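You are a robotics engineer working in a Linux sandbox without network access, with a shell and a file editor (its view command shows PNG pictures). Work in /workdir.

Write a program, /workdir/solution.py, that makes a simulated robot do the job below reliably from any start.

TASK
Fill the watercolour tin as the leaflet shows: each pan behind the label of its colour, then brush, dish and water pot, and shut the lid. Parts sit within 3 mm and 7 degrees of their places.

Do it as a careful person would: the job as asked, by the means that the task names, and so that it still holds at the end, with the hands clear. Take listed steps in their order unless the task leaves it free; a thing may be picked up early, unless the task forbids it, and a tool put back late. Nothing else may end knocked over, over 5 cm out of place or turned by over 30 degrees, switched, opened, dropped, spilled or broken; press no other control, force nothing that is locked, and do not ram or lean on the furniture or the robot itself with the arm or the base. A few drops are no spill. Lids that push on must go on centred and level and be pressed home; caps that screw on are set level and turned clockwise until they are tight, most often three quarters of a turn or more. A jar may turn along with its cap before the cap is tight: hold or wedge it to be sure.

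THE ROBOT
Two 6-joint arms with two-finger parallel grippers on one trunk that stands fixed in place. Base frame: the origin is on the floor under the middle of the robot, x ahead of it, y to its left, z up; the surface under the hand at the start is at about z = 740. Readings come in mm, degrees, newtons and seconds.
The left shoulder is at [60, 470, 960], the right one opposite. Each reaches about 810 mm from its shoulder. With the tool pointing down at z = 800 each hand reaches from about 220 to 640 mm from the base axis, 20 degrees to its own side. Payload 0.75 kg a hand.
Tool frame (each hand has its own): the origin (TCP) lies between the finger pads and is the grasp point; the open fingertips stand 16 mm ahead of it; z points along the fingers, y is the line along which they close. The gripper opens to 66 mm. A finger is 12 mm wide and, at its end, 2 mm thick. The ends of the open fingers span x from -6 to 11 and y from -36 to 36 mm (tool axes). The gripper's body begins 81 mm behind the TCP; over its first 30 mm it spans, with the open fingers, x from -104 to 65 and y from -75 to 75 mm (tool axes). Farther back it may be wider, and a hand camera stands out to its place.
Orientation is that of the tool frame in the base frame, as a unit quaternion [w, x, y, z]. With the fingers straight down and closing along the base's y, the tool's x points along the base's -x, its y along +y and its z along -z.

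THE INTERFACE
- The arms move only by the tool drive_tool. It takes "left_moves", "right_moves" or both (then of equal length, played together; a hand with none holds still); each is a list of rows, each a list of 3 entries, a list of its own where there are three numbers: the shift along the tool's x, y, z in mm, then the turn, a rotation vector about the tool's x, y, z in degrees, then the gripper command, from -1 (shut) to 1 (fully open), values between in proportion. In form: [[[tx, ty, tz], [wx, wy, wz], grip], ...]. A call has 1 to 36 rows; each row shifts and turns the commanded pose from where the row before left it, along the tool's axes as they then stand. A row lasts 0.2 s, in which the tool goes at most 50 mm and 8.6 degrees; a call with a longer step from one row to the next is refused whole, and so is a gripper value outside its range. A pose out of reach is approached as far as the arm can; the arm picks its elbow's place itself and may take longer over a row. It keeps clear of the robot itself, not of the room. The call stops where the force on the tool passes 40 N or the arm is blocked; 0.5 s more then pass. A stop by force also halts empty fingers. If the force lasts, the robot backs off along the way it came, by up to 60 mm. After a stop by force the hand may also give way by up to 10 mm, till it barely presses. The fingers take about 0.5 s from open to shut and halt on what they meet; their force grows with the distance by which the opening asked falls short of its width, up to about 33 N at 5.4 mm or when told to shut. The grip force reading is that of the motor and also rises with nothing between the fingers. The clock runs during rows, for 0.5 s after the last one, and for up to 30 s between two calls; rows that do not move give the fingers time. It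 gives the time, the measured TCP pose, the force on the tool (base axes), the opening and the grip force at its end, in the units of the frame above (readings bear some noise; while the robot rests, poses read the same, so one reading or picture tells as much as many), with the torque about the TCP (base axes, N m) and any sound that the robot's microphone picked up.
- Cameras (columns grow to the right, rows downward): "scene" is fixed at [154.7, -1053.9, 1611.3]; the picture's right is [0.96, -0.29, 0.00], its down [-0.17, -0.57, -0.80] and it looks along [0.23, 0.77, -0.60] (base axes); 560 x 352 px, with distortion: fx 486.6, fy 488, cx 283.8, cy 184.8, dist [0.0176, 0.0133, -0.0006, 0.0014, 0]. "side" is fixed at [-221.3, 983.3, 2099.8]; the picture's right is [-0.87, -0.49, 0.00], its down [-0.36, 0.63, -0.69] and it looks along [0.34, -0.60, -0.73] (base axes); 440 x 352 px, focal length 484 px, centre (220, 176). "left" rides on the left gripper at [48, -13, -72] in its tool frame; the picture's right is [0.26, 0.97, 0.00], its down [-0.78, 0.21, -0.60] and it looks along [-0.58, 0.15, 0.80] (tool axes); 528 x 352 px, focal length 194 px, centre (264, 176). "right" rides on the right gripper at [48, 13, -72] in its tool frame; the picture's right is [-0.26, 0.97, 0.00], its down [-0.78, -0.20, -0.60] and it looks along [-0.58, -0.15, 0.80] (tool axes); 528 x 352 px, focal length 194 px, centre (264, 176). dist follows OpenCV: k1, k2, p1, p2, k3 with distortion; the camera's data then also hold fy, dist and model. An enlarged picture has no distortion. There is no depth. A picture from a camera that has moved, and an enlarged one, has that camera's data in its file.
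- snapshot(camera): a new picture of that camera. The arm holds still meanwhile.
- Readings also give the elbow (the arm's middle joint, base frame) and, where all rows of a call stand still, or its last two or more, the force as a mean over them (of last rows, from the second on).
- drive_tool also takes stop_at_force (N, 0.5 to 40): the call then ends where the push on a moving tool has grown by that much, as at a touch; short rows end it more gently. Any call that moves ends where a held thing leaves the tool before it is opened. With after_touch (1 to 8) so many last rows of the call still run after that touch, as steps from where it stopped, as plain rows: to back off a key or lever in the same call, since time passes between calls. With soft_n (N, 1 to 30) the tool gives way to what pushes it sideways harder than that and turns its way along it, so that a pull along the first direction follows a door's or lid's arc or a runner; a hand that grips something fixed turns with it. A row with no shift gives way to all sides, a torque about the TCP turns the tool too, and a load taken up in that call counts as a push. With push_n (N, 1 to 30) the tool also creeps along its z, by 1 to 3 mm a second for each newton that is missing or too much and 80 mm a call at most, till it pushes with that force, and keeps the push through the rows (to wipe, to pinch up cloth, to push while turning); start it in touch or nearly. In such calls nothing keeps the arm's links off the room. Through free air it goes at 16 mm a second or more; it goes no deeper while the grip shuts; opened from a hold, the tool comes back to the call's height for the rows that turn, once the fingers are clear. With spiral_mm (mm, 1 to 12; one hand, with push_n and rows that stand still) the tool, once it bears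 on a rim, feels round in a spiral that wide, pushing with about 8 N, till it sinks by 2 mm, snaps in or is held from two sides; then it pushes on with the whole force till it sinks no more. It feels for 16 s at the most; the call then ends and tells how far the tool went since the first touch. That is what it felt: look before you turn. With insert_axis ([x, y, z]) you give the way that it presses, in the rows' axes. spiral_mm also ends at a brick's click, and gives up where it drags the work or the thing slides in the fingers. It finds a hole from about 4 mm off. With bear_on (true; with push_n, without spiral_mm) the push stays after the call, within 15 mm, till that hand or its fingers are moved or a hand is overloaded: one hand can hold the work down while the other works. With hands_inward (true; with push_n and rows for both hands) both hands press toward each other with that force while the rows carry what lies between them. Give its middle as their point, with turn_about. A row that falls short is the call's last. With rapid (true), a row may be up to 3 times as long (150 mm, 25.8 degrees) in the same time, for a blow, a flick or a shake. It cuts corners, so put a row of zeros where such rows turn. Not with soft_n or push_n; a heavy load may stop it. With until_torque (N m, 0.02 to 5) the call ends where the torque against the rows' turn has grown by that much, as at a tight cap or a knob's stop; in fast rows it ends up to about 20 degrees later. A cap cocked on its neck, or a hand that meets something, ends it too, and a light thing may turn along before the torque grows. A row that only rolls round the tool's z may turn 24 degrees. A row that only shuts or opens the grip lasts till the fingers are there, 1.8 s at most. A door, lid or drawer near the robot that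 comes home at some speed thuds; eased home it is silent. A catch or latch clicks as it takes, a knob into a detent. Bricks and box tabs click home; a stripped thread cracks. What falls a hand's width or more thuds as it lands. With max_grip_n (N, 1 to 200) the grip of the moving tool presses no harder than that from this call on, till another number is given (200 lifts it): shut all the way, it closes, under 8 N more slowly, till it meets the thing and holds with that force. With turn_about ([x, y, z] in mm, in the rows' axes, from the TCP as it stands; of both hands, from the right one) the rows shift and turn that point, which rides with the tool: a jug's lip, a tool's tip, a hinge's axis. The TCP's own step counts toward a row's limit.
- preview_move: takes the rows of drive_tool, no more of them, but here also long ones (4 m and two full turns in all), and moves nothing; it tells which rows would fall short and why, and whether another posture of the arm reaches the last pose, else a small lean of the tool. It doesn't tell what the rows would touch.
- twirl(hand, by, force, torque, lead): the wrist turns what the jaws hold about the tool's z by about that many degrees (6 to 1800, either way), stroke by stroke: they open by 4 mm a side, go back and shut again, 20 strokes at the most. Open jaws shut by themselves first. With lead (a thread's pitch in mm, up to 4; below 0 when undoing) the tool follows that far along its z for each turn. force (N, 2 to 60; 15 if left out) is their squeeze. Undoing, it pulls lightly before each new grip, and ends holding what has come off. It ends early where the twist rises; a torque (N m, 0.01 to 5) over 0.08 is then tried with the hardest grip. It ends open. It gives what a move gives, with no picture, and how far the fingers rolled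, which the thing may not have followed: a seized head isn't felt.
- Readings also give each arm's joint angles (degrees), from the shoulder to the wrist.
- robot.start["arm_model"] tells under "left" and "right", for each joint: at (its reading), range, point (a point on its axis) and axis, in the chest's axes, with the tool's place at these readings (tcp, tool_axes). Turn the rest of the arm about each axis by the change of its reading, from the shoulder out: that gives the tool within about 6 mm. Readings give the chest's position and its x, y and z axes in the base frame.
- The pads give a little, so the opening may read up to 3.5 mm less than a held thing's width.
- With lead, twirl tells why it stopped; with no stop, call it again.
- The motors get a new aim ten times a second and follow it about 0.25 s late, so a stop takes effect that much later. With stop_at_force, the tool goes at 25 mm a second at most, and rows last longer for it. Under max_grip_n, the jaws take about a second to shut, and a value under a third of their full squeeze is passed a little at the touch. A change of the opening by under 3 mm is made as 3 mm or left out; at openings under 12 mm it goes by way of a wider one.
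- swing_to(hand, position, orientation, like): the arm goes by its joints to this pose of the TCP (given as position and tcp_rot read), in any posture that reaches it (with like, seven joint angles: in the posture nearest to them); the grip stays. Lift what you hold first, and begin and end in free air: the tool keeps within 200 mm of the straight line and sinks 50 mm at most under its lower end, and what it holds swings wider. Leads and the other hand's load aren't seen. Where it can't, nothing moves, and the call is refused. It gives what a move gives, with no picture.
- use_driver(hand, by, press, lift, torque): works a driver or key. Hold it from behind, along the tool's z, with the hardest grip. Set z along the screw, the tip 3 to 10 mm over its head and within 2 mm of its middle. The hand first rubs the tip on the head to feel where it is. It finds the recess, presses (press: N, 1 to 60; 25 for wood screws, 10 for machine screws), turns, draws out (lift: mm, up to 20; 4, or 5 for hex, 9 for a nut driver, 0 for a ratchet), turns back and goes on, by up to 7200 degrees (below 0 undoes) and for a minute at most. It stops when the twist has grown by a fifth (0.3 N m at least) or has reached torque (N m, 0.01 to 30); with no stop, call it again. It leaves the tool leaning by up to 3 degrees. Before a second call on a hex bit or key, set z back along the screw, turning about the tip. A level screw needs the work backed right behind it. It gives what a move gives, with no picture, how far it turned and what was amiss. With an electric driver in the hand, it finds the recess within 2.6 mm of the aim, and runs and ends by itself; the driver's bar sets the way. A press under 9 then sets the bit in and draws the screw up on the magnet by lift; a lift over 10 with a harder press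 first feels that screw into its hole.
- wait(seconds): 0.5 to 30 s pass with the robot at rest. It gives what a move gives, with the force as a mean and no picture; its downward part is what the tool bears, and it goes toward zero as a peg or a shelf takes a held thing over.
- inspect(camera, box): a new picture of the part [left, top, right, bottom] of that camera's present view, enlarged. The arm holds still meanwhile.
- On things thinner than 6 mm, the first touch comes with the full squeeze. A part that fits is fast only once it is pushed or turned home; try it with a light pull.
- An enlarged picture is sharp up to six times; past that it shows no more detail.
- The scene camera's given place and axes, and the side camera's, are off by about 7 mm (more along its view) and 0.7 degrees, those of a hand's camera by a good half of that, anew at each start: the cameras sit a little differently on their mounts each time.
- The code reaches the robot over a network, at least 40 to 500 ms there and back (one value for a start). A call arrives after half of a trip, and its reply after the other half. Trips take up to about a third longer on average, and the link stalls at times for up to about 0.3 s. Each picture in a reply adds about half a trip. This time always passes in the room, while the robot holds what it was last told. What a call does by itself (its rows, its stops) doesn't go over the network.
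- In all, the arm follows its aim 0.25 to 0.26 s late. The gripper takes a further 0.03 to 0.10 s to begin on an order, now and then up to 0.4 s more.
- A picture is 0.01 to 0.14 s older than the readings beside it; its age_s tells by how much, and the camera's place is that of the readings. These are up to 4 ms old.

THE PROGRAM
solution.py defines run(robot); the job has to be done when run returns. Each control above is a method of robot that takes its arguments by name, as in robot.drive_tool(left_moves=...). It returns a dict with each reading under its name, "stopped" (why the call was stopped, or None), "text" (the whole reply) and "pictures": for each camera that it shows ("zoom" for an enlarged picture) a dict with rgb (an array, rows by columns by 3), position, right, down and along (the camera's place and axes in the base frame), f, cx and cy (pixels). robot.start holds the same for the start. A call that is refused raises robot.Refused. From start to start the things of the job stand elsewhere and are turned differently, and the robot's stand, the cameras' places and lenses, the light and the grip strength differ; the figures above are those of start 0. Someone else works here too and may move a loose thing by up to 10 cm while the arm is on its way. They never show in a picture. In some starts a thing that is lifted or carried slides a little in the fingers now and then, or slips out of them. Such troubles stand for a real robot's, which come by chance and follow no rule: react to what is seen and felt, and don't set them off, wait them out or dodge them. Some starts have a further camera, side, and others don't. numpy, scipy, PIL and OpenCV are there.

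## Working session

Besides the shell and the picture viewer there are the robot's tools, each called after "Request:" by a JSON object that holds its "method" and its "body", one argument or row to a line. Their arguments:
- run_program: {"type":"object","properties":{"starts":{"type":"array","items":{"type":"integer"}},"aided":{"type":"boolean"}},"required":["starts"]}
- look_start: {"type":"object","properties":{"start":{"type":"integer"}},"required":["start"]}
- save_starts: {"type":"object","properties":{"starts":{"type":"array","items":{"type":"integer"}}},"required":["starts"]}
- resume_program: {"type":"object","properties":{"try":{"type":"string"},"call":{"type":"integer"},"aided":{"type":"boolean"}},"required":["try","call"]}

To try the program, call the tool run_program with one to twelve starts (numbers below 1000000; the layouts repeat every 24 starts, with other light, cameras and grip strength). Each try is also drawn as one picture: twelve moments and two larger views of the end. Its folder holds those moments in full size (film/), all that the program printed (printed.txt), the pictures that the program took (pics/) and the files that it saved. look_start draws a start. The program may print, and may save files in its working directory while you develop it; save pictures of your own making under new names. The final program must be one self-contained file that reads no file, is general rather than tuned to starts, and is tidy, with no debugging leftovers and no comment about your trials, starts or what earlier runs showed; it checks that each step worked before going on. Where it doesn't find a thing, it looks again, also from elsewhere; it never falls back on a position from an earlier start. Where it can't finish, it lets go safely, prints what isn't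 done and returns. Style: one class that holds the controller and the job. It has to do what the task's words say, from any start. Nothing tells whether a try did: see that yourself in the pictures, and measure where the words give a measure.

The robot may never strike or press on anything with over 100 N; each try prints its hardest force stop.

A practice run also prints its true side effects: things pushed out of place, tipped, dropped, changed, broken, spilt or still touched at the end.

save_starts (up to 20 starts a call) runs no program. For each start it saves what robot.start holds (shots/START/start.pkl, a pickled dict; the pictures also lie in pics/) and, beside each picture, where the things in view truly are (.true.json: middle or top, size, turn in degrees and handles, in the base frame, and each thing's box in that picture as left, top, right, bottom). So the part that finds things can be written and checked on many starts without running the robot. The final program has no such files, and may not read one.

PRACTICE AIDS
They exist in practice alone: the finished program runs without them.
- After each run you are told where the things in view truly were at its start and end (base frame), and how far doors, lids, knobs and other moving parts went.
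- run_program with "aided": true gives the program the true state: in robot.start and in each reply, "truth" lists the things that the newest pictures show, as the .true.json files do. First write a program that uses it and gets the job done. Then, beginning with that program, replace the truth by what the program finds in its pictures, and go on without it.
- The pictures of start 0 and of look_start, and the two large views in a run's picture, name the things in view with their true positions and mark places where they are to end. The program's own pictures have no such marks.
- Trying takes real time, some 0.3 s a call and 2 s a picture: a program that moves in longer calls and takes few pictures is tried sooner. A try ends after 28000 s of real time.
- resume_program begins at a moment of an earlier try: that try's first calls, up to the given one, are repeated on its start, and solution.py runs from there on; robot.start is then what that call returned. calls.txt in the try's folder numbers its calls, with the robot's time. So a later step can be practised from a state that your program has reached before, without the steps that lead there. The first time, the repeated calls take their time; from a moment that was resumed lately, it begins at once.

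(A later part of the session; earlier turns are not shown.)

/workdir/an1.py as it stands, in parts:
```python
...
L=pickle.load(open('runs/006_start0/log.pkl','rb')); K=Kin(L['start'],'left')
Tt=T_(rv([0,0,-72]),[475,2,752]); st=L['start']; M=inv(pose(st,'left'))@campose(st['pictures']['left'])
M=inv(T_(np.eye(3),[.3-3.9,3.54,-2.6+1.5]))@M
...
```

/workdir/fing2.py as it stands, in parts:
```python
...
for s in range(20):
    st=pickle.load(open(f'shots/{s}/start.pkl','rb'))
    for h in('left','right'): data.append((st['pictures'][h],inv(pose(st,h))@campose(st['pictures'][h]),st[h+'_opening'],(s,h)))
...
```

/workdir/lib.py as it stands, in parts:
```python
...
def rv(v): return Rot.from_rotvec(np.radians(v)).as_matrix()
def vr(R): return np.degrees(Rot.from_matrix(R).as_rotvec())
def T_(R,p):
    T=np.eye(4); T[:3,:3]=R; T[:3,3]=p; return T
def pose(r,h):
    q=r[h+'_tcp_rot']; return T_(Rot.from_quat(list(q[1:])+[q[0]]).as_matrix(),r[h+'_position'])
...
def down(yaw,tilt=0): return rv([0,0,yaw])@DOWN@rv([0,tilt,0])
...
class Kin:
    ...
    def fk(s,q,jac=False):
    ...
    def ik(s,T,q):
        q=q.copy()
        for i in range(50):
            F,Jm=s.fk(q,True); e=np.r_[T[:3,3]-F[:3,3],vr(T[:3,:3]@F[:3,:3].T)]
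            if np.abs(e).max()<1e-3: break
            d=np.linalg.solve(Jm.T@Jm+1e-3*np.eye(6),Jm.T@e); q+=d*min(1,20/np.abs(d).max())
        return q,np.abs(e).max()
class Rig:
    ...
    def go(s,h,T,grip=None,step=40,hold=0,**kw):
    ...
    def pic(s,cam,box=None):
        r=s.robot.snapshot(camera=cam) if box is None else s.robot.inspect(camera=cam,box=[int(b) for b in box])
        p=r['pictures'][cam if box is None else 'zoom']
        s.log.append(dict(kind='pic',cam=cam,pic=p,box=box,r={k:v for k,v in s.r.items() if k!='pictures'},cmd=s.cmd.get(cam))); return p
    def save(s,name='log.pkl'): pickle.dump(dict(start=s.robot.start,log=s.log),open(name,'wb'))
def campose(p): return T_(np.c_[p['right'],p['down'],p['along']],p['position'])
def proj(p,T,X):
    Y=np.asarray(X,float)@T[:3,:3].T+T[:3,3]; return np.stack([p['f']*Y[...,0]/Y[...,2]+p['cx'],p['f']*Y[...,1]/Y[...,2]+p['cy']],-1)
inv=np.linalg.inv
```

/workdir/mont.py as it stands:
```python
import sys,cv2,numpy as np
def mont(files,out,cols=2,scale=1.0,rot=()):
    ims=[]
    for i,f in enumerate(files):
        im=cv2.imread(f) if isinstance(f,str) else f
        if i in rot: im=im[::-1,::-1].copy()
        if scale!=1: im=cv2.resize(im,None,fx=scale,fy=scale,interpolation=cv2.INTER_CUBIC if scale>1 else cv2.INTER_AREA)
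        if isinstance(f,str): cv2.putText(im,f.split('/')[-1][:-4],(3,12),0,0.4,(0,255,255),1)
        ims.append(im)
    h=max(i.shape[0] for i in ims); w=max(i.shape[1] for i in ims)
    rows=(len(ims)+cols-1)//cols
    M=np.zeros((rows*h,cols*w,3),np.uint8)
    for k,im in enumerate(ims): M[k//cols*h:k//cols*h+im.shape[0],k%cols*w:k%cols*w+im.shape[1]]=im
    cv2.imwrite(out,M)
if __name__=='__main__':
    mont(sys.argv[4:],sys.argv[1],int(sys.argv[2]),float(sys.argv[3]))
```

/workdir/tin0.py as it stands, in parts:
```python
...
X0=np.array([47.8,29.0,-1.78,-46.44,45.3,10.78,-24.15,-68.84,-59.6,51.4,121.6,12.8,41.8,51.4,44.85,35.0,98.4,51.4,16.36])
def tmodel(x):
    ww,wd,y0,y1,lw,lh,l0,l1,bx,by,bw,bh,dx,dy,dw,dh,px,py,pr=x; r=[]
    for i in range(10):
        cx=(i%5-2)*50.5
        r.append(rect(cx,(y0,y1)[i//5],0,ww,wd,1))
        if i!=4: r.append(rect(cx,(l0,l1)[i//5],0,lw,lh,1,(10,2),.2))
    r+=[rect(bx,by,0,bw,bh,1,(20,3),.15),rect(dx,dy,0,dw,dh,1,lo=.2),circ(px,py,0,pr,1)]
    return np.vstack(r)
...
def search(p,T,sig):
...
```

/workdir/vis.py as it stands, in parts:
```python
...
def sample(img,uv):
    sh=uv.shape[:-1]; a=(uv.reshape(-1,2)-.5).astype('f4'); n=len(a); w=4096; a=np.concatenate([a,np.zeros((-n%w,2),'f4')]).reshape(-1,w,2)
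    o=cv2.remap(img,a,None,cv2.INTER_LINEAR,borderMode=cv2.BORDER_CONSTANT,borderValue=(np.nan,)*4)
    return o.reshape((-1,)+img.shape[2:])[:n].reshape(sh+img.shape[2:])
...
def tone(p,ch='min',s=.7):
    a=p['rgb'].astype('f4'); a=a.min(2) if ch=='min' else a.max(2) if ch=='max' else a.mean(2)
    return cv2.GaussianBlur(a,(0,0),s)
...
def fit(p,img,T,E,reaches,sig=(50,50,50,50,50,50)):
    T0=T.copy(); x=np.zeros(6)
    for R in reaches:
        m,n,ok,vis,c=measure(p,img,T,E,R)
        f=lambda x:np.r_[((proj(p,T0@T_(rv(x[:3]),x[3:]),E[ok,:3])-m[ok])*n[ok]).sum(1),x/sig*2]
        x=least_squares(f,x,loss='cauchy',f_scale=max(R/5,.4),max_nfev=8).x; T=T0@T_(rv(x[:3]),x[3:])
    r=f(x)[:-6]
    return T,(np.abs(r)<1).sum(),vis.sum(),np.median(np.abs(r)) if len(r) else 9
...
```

View /workdir/pics/m.png

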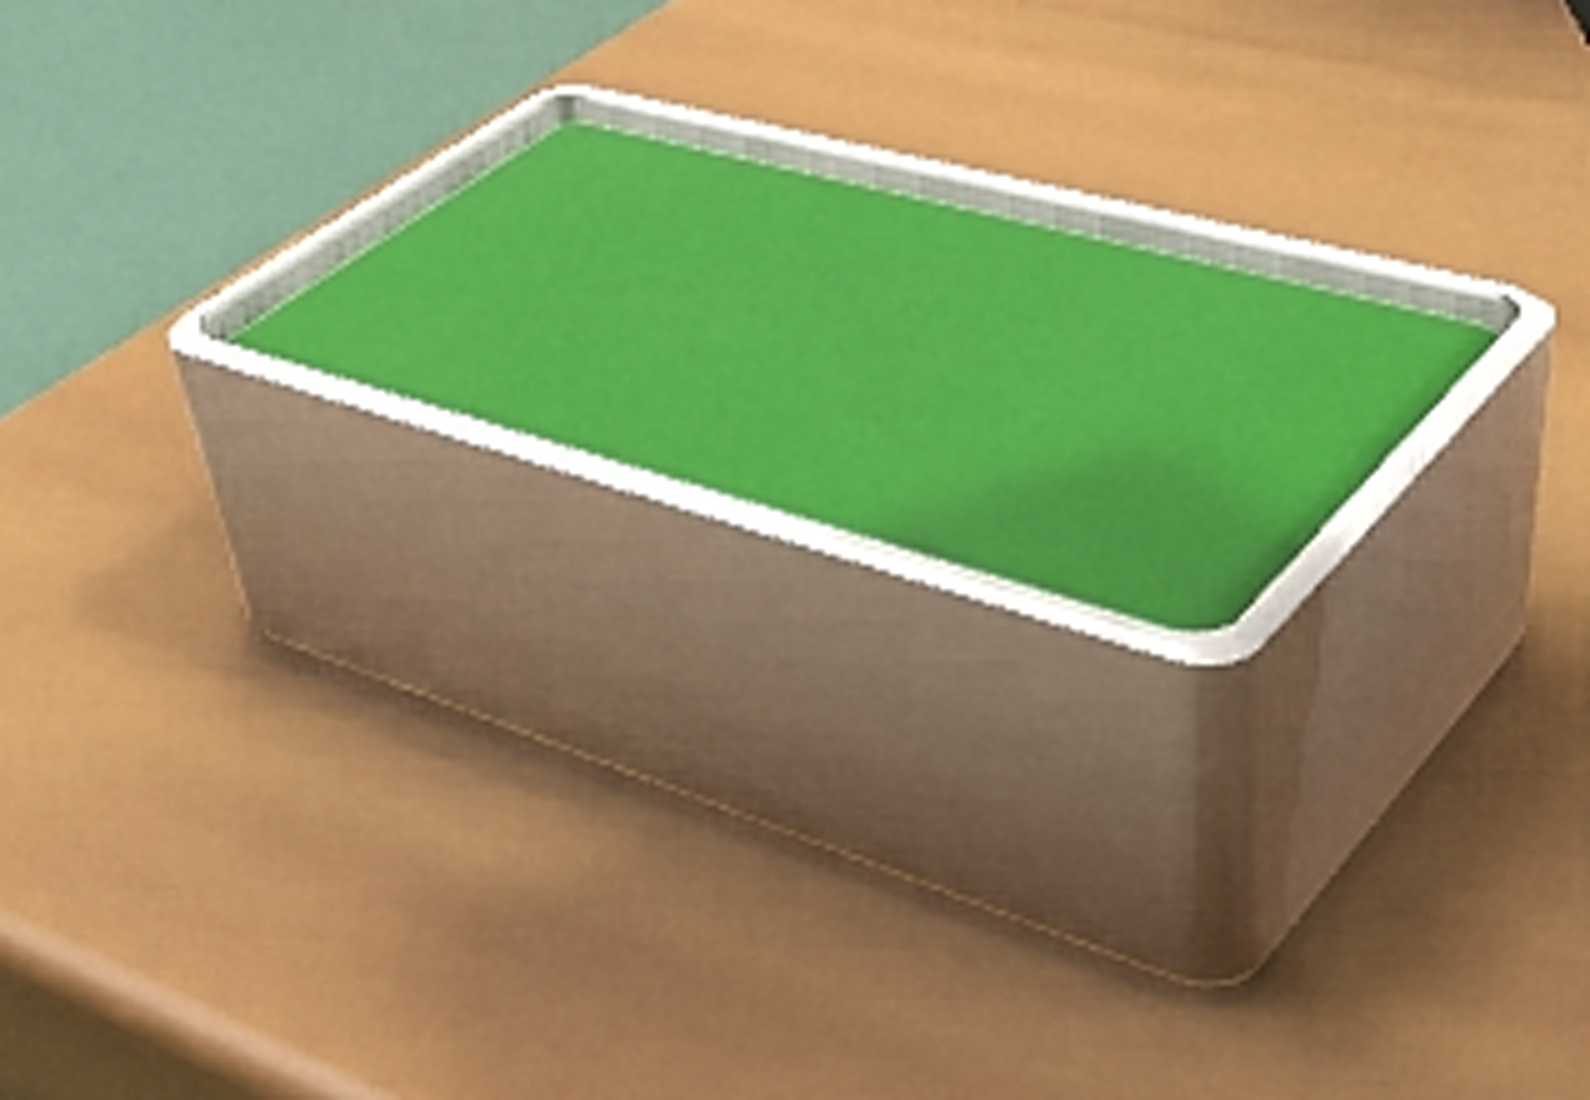

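```bash
cd /workdir; cat > pan1.py <<'E'
from vis import *
P=[e for e in pickle.load(open('runs/008_start0/log.pkl','rb'))['log'] if e['kind']=='pic']
p=P[1]['pic']; cv=lambda u:np.array([528-(u[0]/5+210),352-(u[1]/5+80)])
Tt=T_(rv([0,0,-96]),[334,-222,763]); T0=inv(campose(p))@Tt
lines={'near':[(200,361),(1170,662)],'far':[(620,89),(1490,283)],'left':[(190,308),(535,94)],'right':[(1275,640),(1545,336)]}
bot={'near':[(290,647),(1170,980)],'right':[(1280,944),(1515,648)]}
sil=[((190,410),(240,600)),((1548,360),(1526,620))]
import itertools
best=None
for sx,sy in itertools.product((1,-1),(1,-1)):
  def f(z):
    T=T0@T_(rv(z[:3]),z[3:6]); w,h,t,H=47,28,z[6],z[7]; r=[]
    def L(a,b,pts):
        A,B=proj(p,T,[a,b]); d=(B-A)/np.linalg.norm(B-A)
        for q in pts: e=cv(q)-A; r.append(d[0]*e[1]-d[1]*e[0])
    L([-9,sy*h/2,0],[9,sy*h/2,0],lines['near']);L([-9,-sy*h/2,0],[9,-sy*h/2,0],lines['far'])
    L([sx*w/2,-9,0],[sx*w/2,9,0],lines['right']);L([-sx*w/2,-9,0],[-sx*w/2,9,0],lines['left'])
    L([-9,sy*(h/2-t),-H],[9,sy*(h/2-t),-H],bot['near']);L([sx*(w/2-t),-9,-H],[sx*(w/2-t),9,-H],bot['right'])
    c=.55
    L([-sx*(w/2-c),sy*(h/2-c),0],[-sx*(w/2-c-t),sy*(h/2-c-t),-H],sil[0]);L([sx*(w/2-c),-sy*(h/2-c),0],[sx*(w/2-c-t),-sy*(h/2-c-t),-H],sil[1])
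    return np.r_[r,z[:3]*.02]
  s=least_squares(f,[0,0,0,0,0,0,0,14]); print(sx,sy,s.x,np.std(s.fun))
E
python3 pan1.py
```

```text
1 1 [-32.17   2.5   17.12  29.83 -10.95  11.73   5.25  16.28] 21.485200206101936
1 -1 [-0.27  0.29 -3.95 19.33 11.07 -2.44  1.16 12.98] 0.48606509294436184
-1 1 [-27.48 -17.92 -39.02  63.76 -47.09  34.1   34.47   3.85] 25.658165810273143
-1 -1 [  -2.76  -74.87 -102.18   17.14   17.     -8.19    2.05   13.5 ] 7.746713553049618
```

```bash
cd /workdir; cat > reach.py <<'E'
from lib import *
import json,glob
NAMES='blue teal green brown white yellow orange red pink purple'.split()
SH={'left':np.array([60,470,960.]),'right':np.array([60,-470,960.])}
def dist(h,p,yaw,t):
    R=down(yaw,t); return np.linalg.norm(np.array(p)-R[:,2]*214-SH[h])
LIM=588
for s in range(20):
    T={}
    for f in glob.glob(f'shots/{s}/pics/*.true.json'):
        for t in json.load(open(f))['things']: T[t['name']]=t
    tin=T['watercolour tin']; Tt=T_(rv([0,0,tin['yaw']]),tin['centre']); o=[]
    items=[(n,T[n+' refill pan'],[(i%5-2)*50.5,(-1.8,-46.4)[i//5],12]) for i,n in enumerate(NAMES)]+[('brush',dict(T['travel brush'],yaw=T['travel brush']['yaw']-90),[-59.6,51.4,8]),('dish',T['small blue dish'],[41.8,51.4,12]),('pot',T['little water pot'],[98.4,51.4,14])]
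    for n,t,w in items:
        W=(Tt@np.r_[w,1])[:3]; best={}
        for h in SH:
            ys=[tin['yaw']+k for k in((0,180) if n not in('dish','pot') else (0,90,180,270))]
            ok=lambda tl,P,Y:min(dist(h,P,y,-tl) for y in Y)<LIM
            pk=[t['yaw']+k for k in((0,180) if n not in('dish','pot') else (0,90,180,270))]
            pl=[tl for tl in range(0,50,5) if ok(tl,W,ys)]; d=[tl for tl in pl if ok(tl,t['centre'],pk)]
            best[h]=(min(d,default=99),min(pl,default=99))
        d=min(best.items(),key=lambda b:b[1][0]); r=min(best.items(),key=lambda b:b[1][1])
        o.append(f"{n[:3]}:{d[0][0]}{d[1][0]}" if d[1][0]<=35 else f"{n[:3]}:*{r[0][0].upper()}{r[1][1]}")
    print(s,' '.join(o))
E
python3 reach.py
```

```text
0 blu:l0 tea:l0 gre:r25 bro:l30 whi:*R0 yel:l0 ora:l0 red:l10 pin:l20 pur:r0 bru:*L5 dis:r25 pot:r15
1 blu:l0 tea:l0 gre:r0 bro:l20 whi:l35 yel:l0 ora:l0 red:l0 pin:l15 pur:r0 bru:r30 dis:r0 pot:r0
2 blu:l0 tea:l0 gre:r20 bro:l10 whi:l25 yel:l0 ora:l0 red:l0 pin:l5 pur:r0 bru:*L0 dis:r20 pot:r5
3 blu:l0 tea:l0 gre:r5 bro:l20 whi:l35 yel:l0 ora:l0 red:l0 pin:l5 pur:r0 bru:r30 dis:r0 pot:r0
4 blu:l20 tea:l35 gre:r0 bro:*R0 whi:*R0 yel:l15 ora:l25 red:r10 pin:r20 pur:r0 bru:r0 dis:r0 pot:r0
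5 blu:l0 tea:l10 gre:r20 bro:*R10 whi:*R0 yel:l0 ora:l0 red:l15 pin:l30 pur:r0 bru:*L20 dis:r25 pot:r10
6 blu:l0 tea:l15 gre:r15 bro:*R5 whi:*R0 yel:l0 ora:l0 red:l5 pin:l20 pur:r0 bru:*R45 dis:r15 pot:r0
7 blu:l5 tea:l5 gre:r15 bro:l35 whi:*R0 yel:l0 ora:l20 red:l5 pin:l20 pur:r0 bru:*L25 dis:r20 pot:r0
8 blu:l20 tea:l35 gre:r0 bro:*R0 whi:*R0 yel:l15 ora:l25 red:r10 pin:*R0 pur:r0 bru:r0 dis:r0 pot:r0
9 blu:l0 tea:l5 gre:r0 bro:l35 whi:*R0 yel:l0 ora:l0 red:l10 pin:l25 pur:r0 bru:r15 dis:r0 pot:r0
10 blu:l0 tea:l10 gre:r25 bro:*R10 whi:*R0 yel:l0 ora:l0 red:l15 pin:l30 pur:r0 bru:*L25 dis:r25 pot:r15
11 blu:l0 tea:l0 gre:r0 bro:l30 whi:*R0 yel:l0 ora:l5 red:l10 pin:l25 pur:r0 bru:r20 dis:r0 pot:r0
12 blu:l0 tea:l0 gre:r25 bro:l5 whi:l20 yel:l0 ora:l0 red:l0 pin:l0 pur:r0 bru:*L35 dis:r15 pot:r0
13 blu:*R20 tea:*R5 gre:r0 bro:*R0 whi:*R0 yel:l15 ora:l30 red:r20 pin:*R0 pur:r0 bru:r15 dis:r0 pot:r0
14 blu:l0 tea:l5 gre:r20 bro:l30 whi:*R0 yel:l0 ora:l0 red:l10 pin:l25 pur:r0 bru:*L10 dis:r20 pot:r10
15 blu:l0 tea:l0 gre:r15 bro:l0 whi:l5 yel:l0 ora:l0 red:l0 pin:l0 pur:r0 bru:r35 dis:r5 pot:r0
16 blu:l0 tea:l0 gre:r35 bro:l30 whi:*R5 yel:l0 ora:l0 red:l10 pin:l25 pur:r0 bru:*L10 dis:r25 pot:r20
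17 blu:l0 tea:l15 gre:r0 bro:*R0 whi:*R0 yel:l0 ora:l5 red:l20 pin:l35 pur:r0 bru:r30 dis:r0 pot:r0
18 blu:l0 tea:l0 gre:r25 bro:l10 whi:l20 yel:l0 ora:l0 red:l0 pin:l0 pur:r0 bru:*L0 dis:r30 pot:r10
19 blu:l0 tea:l0 gre:r15 bro:l30 whi:*R0 yel:l0 ora:l0 red:l5 pin:l20 pur:r0 bru:*L10 dis:r15 pot:r5
```

```bash
cd /workdir; cat > top.py <<'E'
from vis import *
from mont import *
ims=[]
for s in range(20):
    st=pickle.load(open(f'shots/{s}/start.pkl','rb')); k=.42
    ys,xs=np.meshgrid(np.arange(480,-520,-1/k),np.arange(850,100,-1/k)); X=np.stack([xs,ys,0*xs+742],-1)
    p=st['pictures']['scene']; im=np.nan_to_num(sample(p['rgb'].astype('f4'),proj(p,inv(campose(p)),X)))[...,::-1].astype('u1').copy()
    for x in (200,300,400): cv2.line(im,(0,int((850-x)*k)),(500,int((850-x)*k)),(0,255,255))
    cv2.line(im,(int(480*k),0),(int(480*k),500),(0,255,255)); cv2.putText(im,str(s),(5,20),0,.6,(0,0,255),2)
    ims.append(im)
mont(ims,'pics/m.png',4)
E
python3 top.py
```

```text
(no output)
```

View /workdir/pics/m.png

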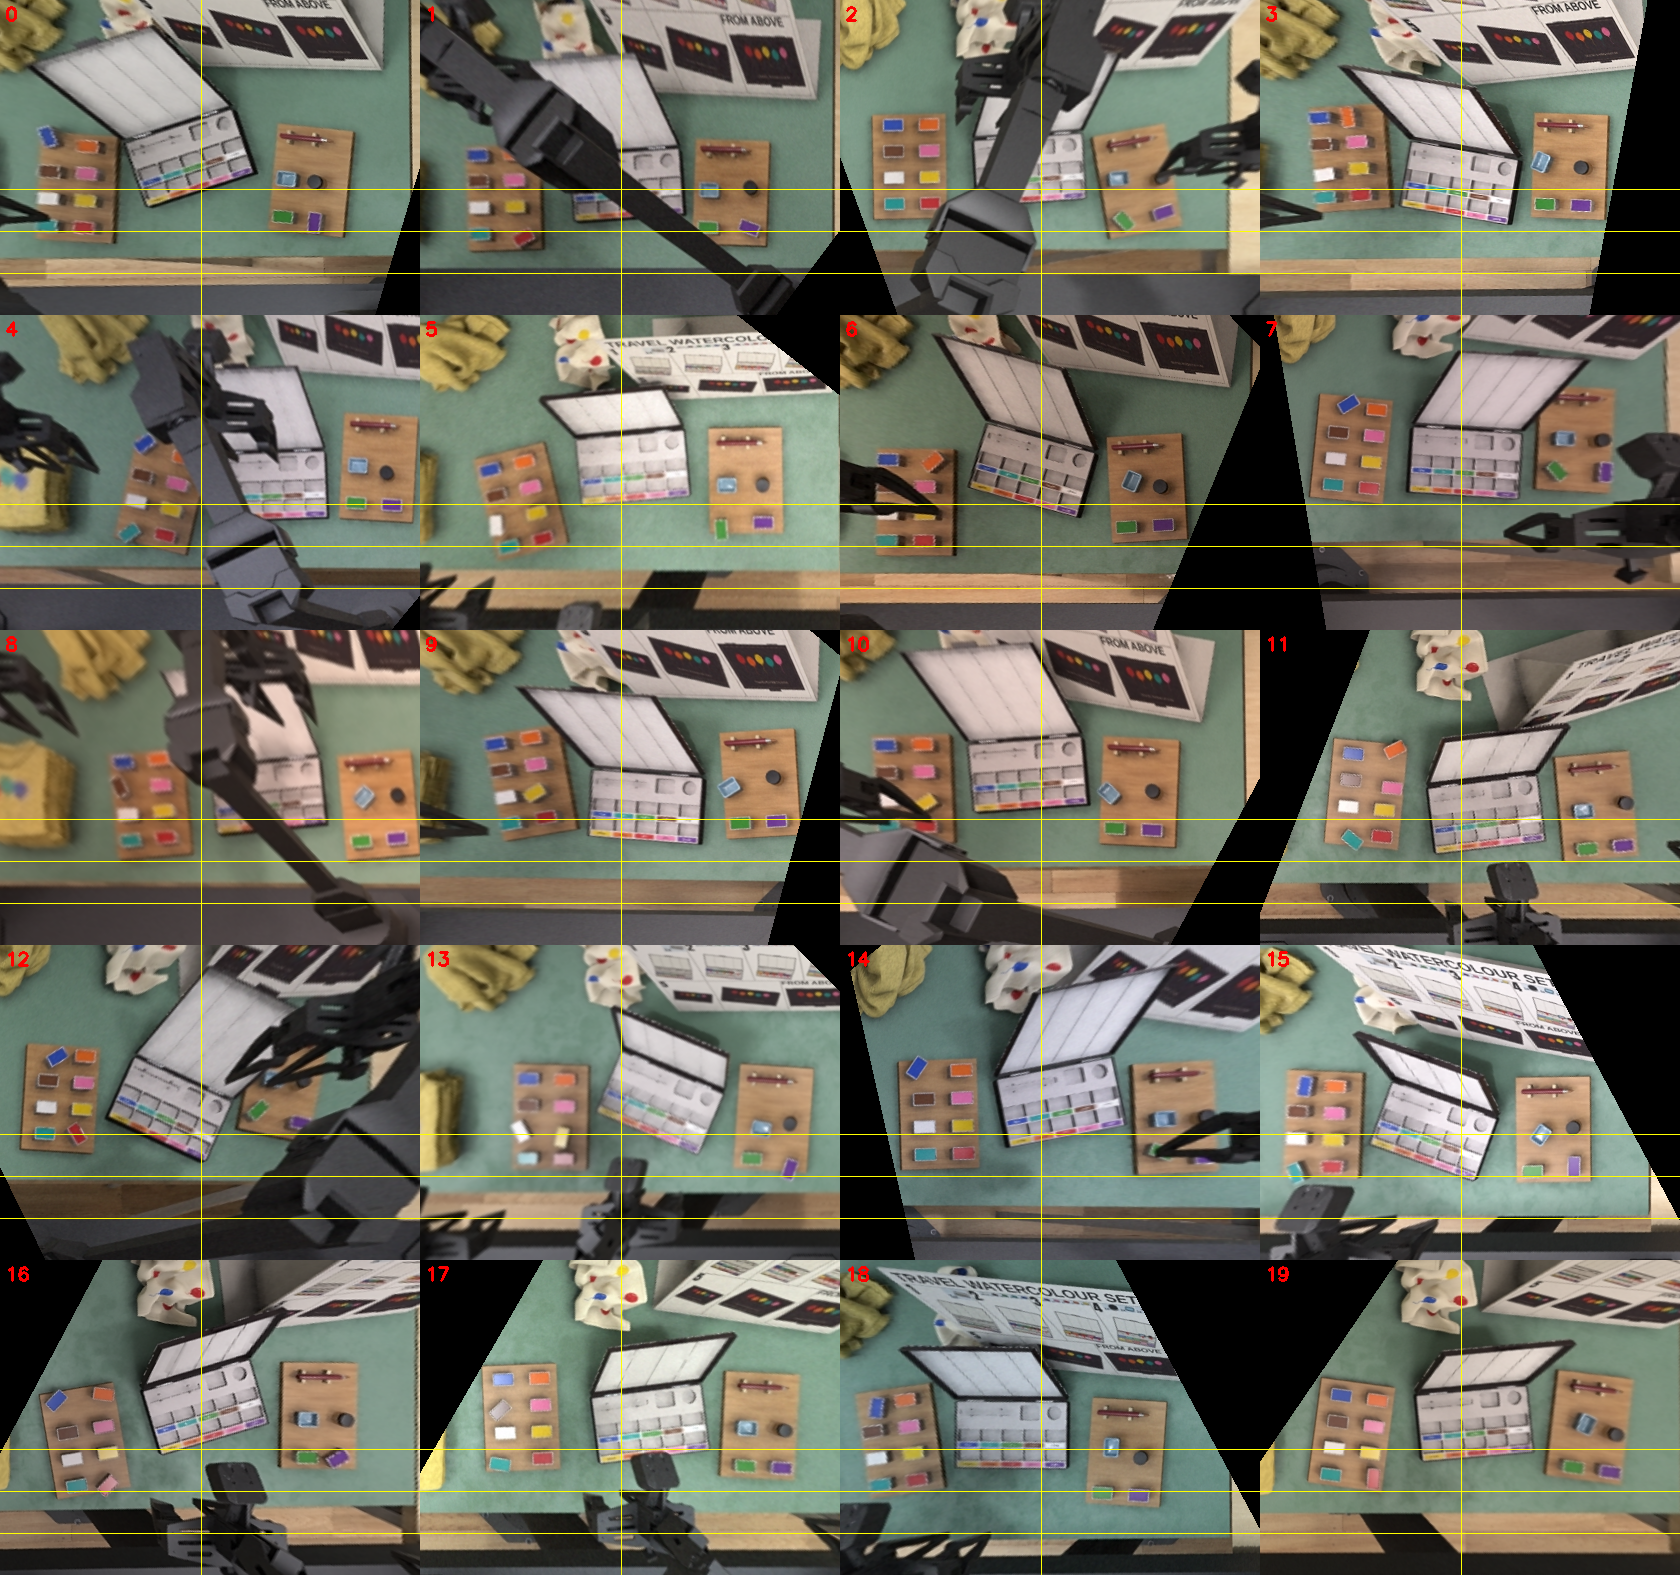

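```bash
cd /workdir; cat > an3.py <<'E'
from tin0 import *
off={('004_start1','left'):[2.21,.32,-3.39],('004_start1','right'):[8.93,2.17,-10.6],('005_start0','left'):[.3,3.54,-2.6],('005_start0','right'):[7.39,-5.41,.72]}
for (run,h),o in off.items():
    L=pickle.load(open(f'runs/{run}/log.pkl','rb')); st=L['start']; K=Kin(st,h); M0=inv(pose(st,h))@campose(st['pictures'][h])
    M=inv(T_(np.eye(3),np.array(o)-[3.9,0,-1.7]))@M0; obs=[]
    for e in L['log']:
        if e['kind']!='pic' or e['cam']!=h or e['box'] is not None: continue
        p=e['pic']; t=[t for t in e['r']['truth'] if t['name']=='watercolour tin']
        if not t or e['r']['clock']==9.3: continue
        Tt=T_(rv([0,0,t[0]['yaw']]),np.array(t[0]['centre'])+[0,0,6]); T=inv(campose(p))@Tt
        if np.linalg.norm(T[:3,3])>400: continue
        T,sc=search(p,T,np.array([3,3,3,12,12,8]))
        T,k,v,r=fit(p,tone(p),T,tmodel(X0),[8,5,3,2])
        if k<300 or sc<.85: continue
        true=Tt@inv(T)@inv(M); rd=campose(p)@inv(M0); q=np.array(e['r'][h+'_joint angles'])[J]
        qr=K.ik(rd,q)[0]; obs.append((qr,true)); print(run,h,k,qr,true[:3,3]-rd[:3,3],vr(true[:3,:3]@rd[:3,:3].T),K.ik(true,q)[0]-qr)
    def f(x):
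        r=[]
        for q,t in obs:
            F=T_(rv([0,0,x[9]]),x[6:9])@K.fk(q+x[:6]); r+=[F[:3,3]-t[:3,3],3*vr(F[:3,:3]@t[:3,:3].T)]
        return np.r_[np.concatenate(r),x[:6]*.1,x[6:]*[.5,.5,.3,3]]
    s=least_squares(f,np.zeros(10)); print('fit',s.x); print(s.fun[:-10].reshape(-1,6)/[1,1,1,3,3,3])
E
python3 an3.py
cat > solution.py <<'E'
import sys; sys.path.insert(0,'/workdir')
from lib import *
def run(robot):
    R=Rig(robot); p=robot.start['pictures']['scene']
    R.go('right',T_(down(0),[330,-480,960]))
    for yaw in (0,-90,-45):
        R.go('left',T_(down(yaw),[450,150,950]),hold=2)
        u=proj(p,inv(campose(p)),[450,150,1050]); R.pic('scene',[u[0]-105,max(u[1]-70,0),u[0]+105,u[1]+70])
    R.save()
E
```

```text
004_start1 left 599 [55.49 42.19 52.03 -0.09 85.64 59.46] [ 0.23 -3.   -0.95] [-0.56 -1.3  -1.08] [ 0.43 -0.43  0.97 -0.76 -1.74 -0.58]
004_start1 left 549 [ 50.09  47.43  51.84  -0.12  80.59 -35.53] [-1.84 -3.88 -0.56] [-0.55 -1.59 -1.11] [ 0.71 -0.87  1.76 -0.89 -2.33 -0.23]
004_start1 left 413 [ 54.69  47.89  66.03  -0.33  65.58 -31.12] [-1.42 -3.52  0.45] [-0.47 -1.59 -1.5 ] [ 0.71 -0.55  1.01 -1.14 -1.76 -0.29]
fit [ 0.6  -0.68  1.3  -0.93 -1.92 -0.39  0.03 -0.25 -0.39 -0.02]
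[[-1.1  -0.53  0.36  0.   -0.2  -0.01]
 [ 1.14  0.15  0.2   0.14  0.05 -0.07]
 [-0.05  0.44 -0.53 -0.12  0.15  0.08]]
004_start1 right 534 [48.11 33.   68.09  0.36 78.73 44.17] [-1.35 -2.94  1.84] [1.99 2.91 1.17] [-1.49 -0.31  0.27  3.54  0.67 -3.31]
004_start1 right 580 [ 45.34  39.29  67.1    0.14  74.02 -48.62] [-1.7  -0.35  2.91] [2.41 3.26 0.93] [-1.42  0.04 -0.54  4.11  1.25 -3.45]
004_start1 right 576 [ 40.14  41.82  74.34   9.49  57.73 -58.65] [-0.64  0.6   4.18] [2.64 2.21 0.38] [-1.23 -0.16 -0.15  4.14  0.92 -3.33]
004_start1 right 530 [ 51.22  42.45  75.97   0.38  60.25 -42.88] [-1.15 -0.64  3.48] [1.83 2.9  0.2 ] [-1.28 -0.25 -0.18  3.91  0.97 -3.29]
004_start1 right 494 [ 32.64  16.38 101.31   0.35  62.96 -57.53] [-1.01  2.51  3.19] [2.79 2.78 0.45] [-1.5   0.38 -1.14  4.2   1.8  -3.81]
fit [-1.23  0.02 -0.68  3.91  1.4  -3.17  0.39 -1.39 -0.75  0.05]
[[-1.14  2.41  1.28  0.16  0.35  0.14]
 [-0.15 -0.18  0.09 -0.14 -0.13  0.02]
 [ 1.41 -0.86 -0.01 -0.2   0.03  0.09]
 [ 0.52 -0.22 -0.87 -0.15  0.14 -0.  ]
 [-0.75 -0.8  -0.42 -0.12 -0.36 -0.22]]
005_start0 left 500 [ 40.26  46.87  60.64   5.76  64.08 -33.67] [1.2  5.88 2.44] [-0.54  2.52 -4.06] [-1.47  0.86 -2.12  2.79  3.57 -6.  ]
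005_start0 left 606 [ 46.05  42.33  72.52   5.2   58.08 -28.33] [2.3  5.87 2.91] [-0.2   2.63 -3.84] [-1.55  0.67 -1.86  2.73  3.55 -6.21]
005_start0 left 502 [47.12 48.97 56.05 -0.21 74.76 64.54] [1.98 6.83 3.25] [-0.38  3.59 -4.1 ] [-1.63  0.96 -2.41  2.83  3.79 -6.35]
005_start0 left 427 [ 62.85  56.82  45.83 -15.45  75.36  84.43] [ 4.66 10.15  1.61] [ 1.94  3.71 -3.36] [-1.71  0.43 -1.6   2.75  3.16 -6.58]
fit [-1.66  0.01 -0.7   2.75  2.97 -6.11  1.08 -0.64 -0.42 -0.26]
[[ 0.52  0.61  0.66  0.02 -0.08 -0.1 ]
 [ 0.2   0.16  0.03 -0.03 -0.04  0.03]
 [-0.47  0.02  0.12  0.03 -0.09  0.02]
 [-0.51 -0.63 -0.77  0.16  0.1   0.12]]
005_start0 right 350 [ 36.35   5.37 105.97   0.72  69.61  36.03] [0.93 3.17 3.15] [-3.56 -2.87  1.19] [ 2.79  0.21 -0.83 -4.83  0.62  3.32]
005_start0 right 445 [ 36.3    5.25 106.09   0.54  69.54  35.97] [3.85 2.31 1.46] [-3.23 -2.58  1.51] [ 2.17  0.63 -1.05 -4.39  0.4   2.24]
005_start0 right 409 [ 40.8   20.01 117.51   0.5   43.44 -49.42] [4.35 2.66 1.57] [-1.5  -1.8   3.08] [ 1.16  0.27 -0.9  -3.39  0.28  0.56]
005_start0 right 522 [ 31.91  28.76 101.74   0.67  50.26 -58.54] [4.07 2.17 0.98] [-2.03 -1.84  2.85] [ 1.23  0.31 -0.79 -3.53  0.03  0.66]
005_start0 right 460 [ 24.03  23.71 111.02   0.79  46.63 -66.58] [3.97 2.57 1.36] [-2.17 -1.41  2.89] [ 1.44  0.27 -0.84 -3.55  0.21  1.03]
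005_start0 right 515 [ 23.75  37.45  78.95   0.81  63.89 -66.36] [ 3.64  4.22 -0.42] [-2.64 -1.73  1.99] [ 1.51  0.65 -1.09 -3.47 -0.03  1.06]
005_start0 right 603 [ 40.78  49.2   56.02   9.76  70.74 -70.09] [ 1.24  4.18 -2.15] [-2.34 -2.41  1.13] [ 1.4   0.92 -1.62 -3.58  0.29  1.24]
005_start0 right 431 [43.35 57.68 38.98  0.64 83.05 24.98] [ 1.15  3.19 -0.41] [-2.66 -3.15  0.59] [ 1.55  0.68 -1.17 -4.14  0.12  1.41]
fit [ 1.36  0.5  -0.65 -3.86 -0.17  1.19 -0.39  2.04  1.63 -0.03]
[[ 4.22 -1.91 -1.3   0.87  0.44  0.37]
 [ 1.32 -1.04  0.42  0.56  0.13  0.05]
 [-1.26  1.54 -0.65 -0.23 -0.21 -0.09]
 [-1.17  1.58 -0.3  -0.26 -0.05 -0.2 ]
 [-0.58  0.45 -0.58 -0.21 -0.07 -0.03]
 [-0.98 -1.18  0.96 -0.37 -0.03 -0.13]
 [-1.15 -0.58  0.64 -0.27 -0.13  0.02]
 [-0.32  0.64  0.66  0.15  0.24  0.  ]]
```

Request:
{"method": "run_program", "body": {
  "starts": [0],
  "aided": true
}}

```text
start 0: the program ran to its end; ended at 14 s after 7 calls; force stops 0; side effects: none; picture: runs/009_start0/film.png
truly, at the start (base frame, mm): watercolour tin middle [475.0, 2.0, 747.0], turned -72.0 degrees; teal refill pan middle [318.0, 314.0, 756.0], turned -94.0 degrees; red refill pan middle [312.0, 230.0, 756.0], turned -94.0 degrees; white refill pan middle [380.0, 310.0, 756.0], turned -94.0 degrees; yellow refill pan middle [374.0, 226.0, 756.0], turned -94.0 degrees; brown refill pan middle [441.0, 306.0, 756.0], turned -94.0 degrees; pink refill pan middle [436.0, 222.0, 756.0], turned -94.0 degrees; blue refill pan middle [521.0, 307.0, 756.0], turned -160.0 degrees; orange refill pan middle [498.0, 218.0, 756.0], turned -94.0 degrees; green refill pan middle [334.0, -222.0, 756.0], turned -96.0 degrees; purple refill pan middle [320.0, -294.0, 756.0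], turned -7.0 degrees; travel brush middle [515.0, -279.0, 760.0], turned -5.0 degrees; small blue dish middle [421.0, -232.0, 756.0], turned -96.0 degrees; little water pot middle [413.0, -299.0, 758.0], turned 73.0 degrees; pan board middle [408.0, 266.0, 744.0], turned -94.0 degrees; watercolour tin lid middle [614.0, 47.0, 802.0], turned to 135.0 degrees (shut 0.0, open 135.0)
truly, at the end (base frame, mm): watercolour tin middle [475.0, 2.0, 747.0], turned -72.0 degrees; teal refill pan middle [318.0, 314.0, 756.0], turned -94.0 degrees; red refill pan middle [312.0, 230.0, 756.0], turned -94.0 degrees; white refill pan middle [380.0, 310.0, 756.0], turned -94.0 degrees; yellow refill pan middle [374.0, 226.0, 756.0], turned -94.0 degrees; brown refill pan middle [441.0, 306.0, 756.0], turned -94.0 degrees; pink refill pan middle [436.0, 222.0, 756.0], turned -94.0 degrees; blue refill pan middle [521.0, 307.0, 756.0], turned -160.0 degrees; orange refill pan middle [498.0, 218.0, 756.0], turned -94.0 degrees; green refill pan middle [334.0, -222.0, 756.0], turned -96.0 degrees; purple refill pan middle [320.0, -294.0, 756.0], turned -7.0 degrees; travel brush middle [515.0, -279.0, 760.0], turned -5.0 degrees; small blue dish middle [421.0, -232.0, 756.0], turned -96.0 degrees; little water pot middle [413.0, -299.0, 758.0], turned 73.0 degrees; pan board middle [408.0, 266.0, 744.0], turned -94.0 degrees; watercolour tin lid middle [614.0, 47.0, 802.0], turned to 135.0 degrees (shut 0.0, open 135.0)
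truly, parts that move: watercolour tin lid turns from 0 (shut) to 135 (open) degrees: 135 at the start, 135 to 135 on the way, 135 at the end
```

```bash
cd /workdir; ls; cat lib.py; cat solution.py; ls runs runs/009_start0/pics
```

```text
__pycache__
an1.py
an2.py
an3.py
cams.py
fing0.py
fing1.py
fing2.py
lib.py
model0.py
model1.py
mont.py
pan0.py
pan1.py
pics
reach.py
runs
shots
solution.py
start0
tab.py
tin0.py
tindata.pkl
top.py
vis.py
import numpy as np, pickle
from scipy.spatial.transform import Rotation as Rot
np.set_printoptions(precision=2,suppress=True,linewidth=200)
def rv(v): return Rot.from_rotvec(np.radians(v)).as_matrix()
def vr(R): return np.degrees(Rot.from_matrix(R).as_rotvec())
def T_(R,p):
    T=np.eye(4); T[:3,:3]=R; T[:3,3]=p; return T
def pose(r,h):
    q=r[h+'_tcp_rot']; return T_(Rot.from_quat(list(q[1:])+[q[0]]).as_matrix(),r[h+'_position'])
DOWN=np.diag([-1.,1,-1])
def down(yaw,tilt=0): return rv([0,0,yaw])@DOWN@rv([0,tilt,0])
J=[0,1,3,4,5,6]
class Kin:
    def __init__(s,start,h):
        m=start['arm_model'][h]; c=np.array(start['chest position'])
        s.q0=np.array(m['at'])[J]; s.P=np.array(m['point'])[J]+c; s.A=np.array(m['axis'])[J]; s.A/=np.linalg.norm(s.A,axis=1)[:,None]
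        s.T0=T_(Rot.from_matrix(np.array(m['tool_axes']).T).as_matrix(),np.array(m['tcp'])+c); s.rng=np.array(m['range'])[J]
    def fk(s,q,jac=False):
        T=np.eye(4); ax=[];pt=[]
        for a,p,d in zip(s.A,s.P,q-s.q0):
            ax.append(T[:3,:3]@a); pt.append(T[:3,:3]@p+T[:3,3])
            R=rv(a*d); T=T@T_(R,p-R@p)
        T=T@s.T0
        if not jac: return T
        ax=np.array(ax); pt=np.array(pt)
        return T,np.vstack([np.cross(ax,T[:3,3]-pt).T*np.pi/180,ax.T])
    def ik(s,T,q):
        q=q.copy()
        for i in range(50):
            F,Jm=s.fk(q,True); e=np.r_[T[:3,3]-F[:3,3],vr(T[:3,:3]@F[:3,:3].T)]
            if np.abs(e).max()<1e-3: break
            d=np.linalg.solve(Jm.T@Jm+1e-3*np.eye(6),Jm.T@e); q+=d*min(1,20/np.abs(d).max())
        return q,np.abs(e).max()
class Rig:
    def __init__(s,robot):
        s.robot=robot; s.r=robot.start; s.cmd={h:pose(s.r,h) for h in('left','right')}; s.g={'left':1,'right':1}; s.log=[]
        s.kin={h:Kin(s.r,h) for h in s.cmd}
    def q(s,h): return np.array(s.r[h+'_joint angles'])[J]
    def go(s,h,T,grip=None,step=40,hold=0,**kw):
        if grip is not None: s.g[h]=grip
        A=s.cmd[h]; w=vr(A[:3,:3].T@T[:3,:3]); d=T[:3,3]-A[:3,3]
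        n=int(max(1,np.ceil(np.linalg.norm(d)/step),np.ceil(np.linalg.norm(w)/8)))
        rows=[[list(map(float,(A[:3,:3]@rv(w*i/n)).T@d/n)),list(map(float,w/n)),s.g[h]] for i in range(n)]+[[[0,0,0],[0,0,0],s.g[h]]]*hold
        for k in range(0,len(rows),36):
            s.r=s.robot.drive_tool(**{h+'_moves':rows[k:k+36]},**kw)
        s.cmd[h]=T.copy()
        s.log.append(dict(kind='go',h=h,cmd=T.copy(),r={k:v for k,v in s.r.items() if k!='pictures'}))
        if s.r['stopped']: print('STOP',s.r['stopped'])
        return s.r
    def pic(s,cam,box=None):
        r=s.robot.snapshot(camera=cam) if box is None else s.robot.inspect(camera=cam,box=[int(b) for b in box])
        p=r['pictures'][cam if box is None else 'zoom']
        s.log.append(dict(kind='pic',cam=cam,pic=p,box=box,r={k:v for k,v in s.r.items() if k!='pictures'},cmd=s.cmd.get(cam))); return p
    def save(s,name='log.pkl'): pickle.dump(dict(start=s.robot.start,log=s.log),open(name,'wb'))
def campose(p): return T_(np.c_[p['right'],p['down'],p['along']],p['position'])
def proj(p,T,X):
    Y=np.asarray(X,float)@T[:3,:3].T+T[:3,3]; return np.stack([p['f']*Y[...,0]/Y[...,2]+p['cx'],p['f']*Y[...,1]/Y[...,2]+p['cy']],-1)
inv=np.linalg.inv
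import sys; sys.path.insert(0,'/workdir')
from lib import *
def run(robot):
    R=Rig(robot); p=robot.start['pictures']['scene']
    R.go('right',T_(down(0),[330,-480,960]))
    for yaw in (0,-90,-45):
        R.go('left',T_(down(yaw),[450,150,950]),hold=2)
        u=proj(p,inv(campose(p)),[450,150,1050]); R.pic('scene',[u[0]-105,max(u[1]-70,0),u[0]+105,u[1]+70])
    R.save()
runs:
002_start1
003_start0
004_start1
005_start0
006_start0
007_start0
008_start0
009_start0

runs/009_start0/pics:
000_left.json
000_left.png
000_right.json
000_right.png
000_scene.json
000_scene.png
000_side.json
000_side.png
004_zoom.json
004_zoom.png
006_zoom.json
006_zoom.png
009_zoom.json
009_zoom.png
```

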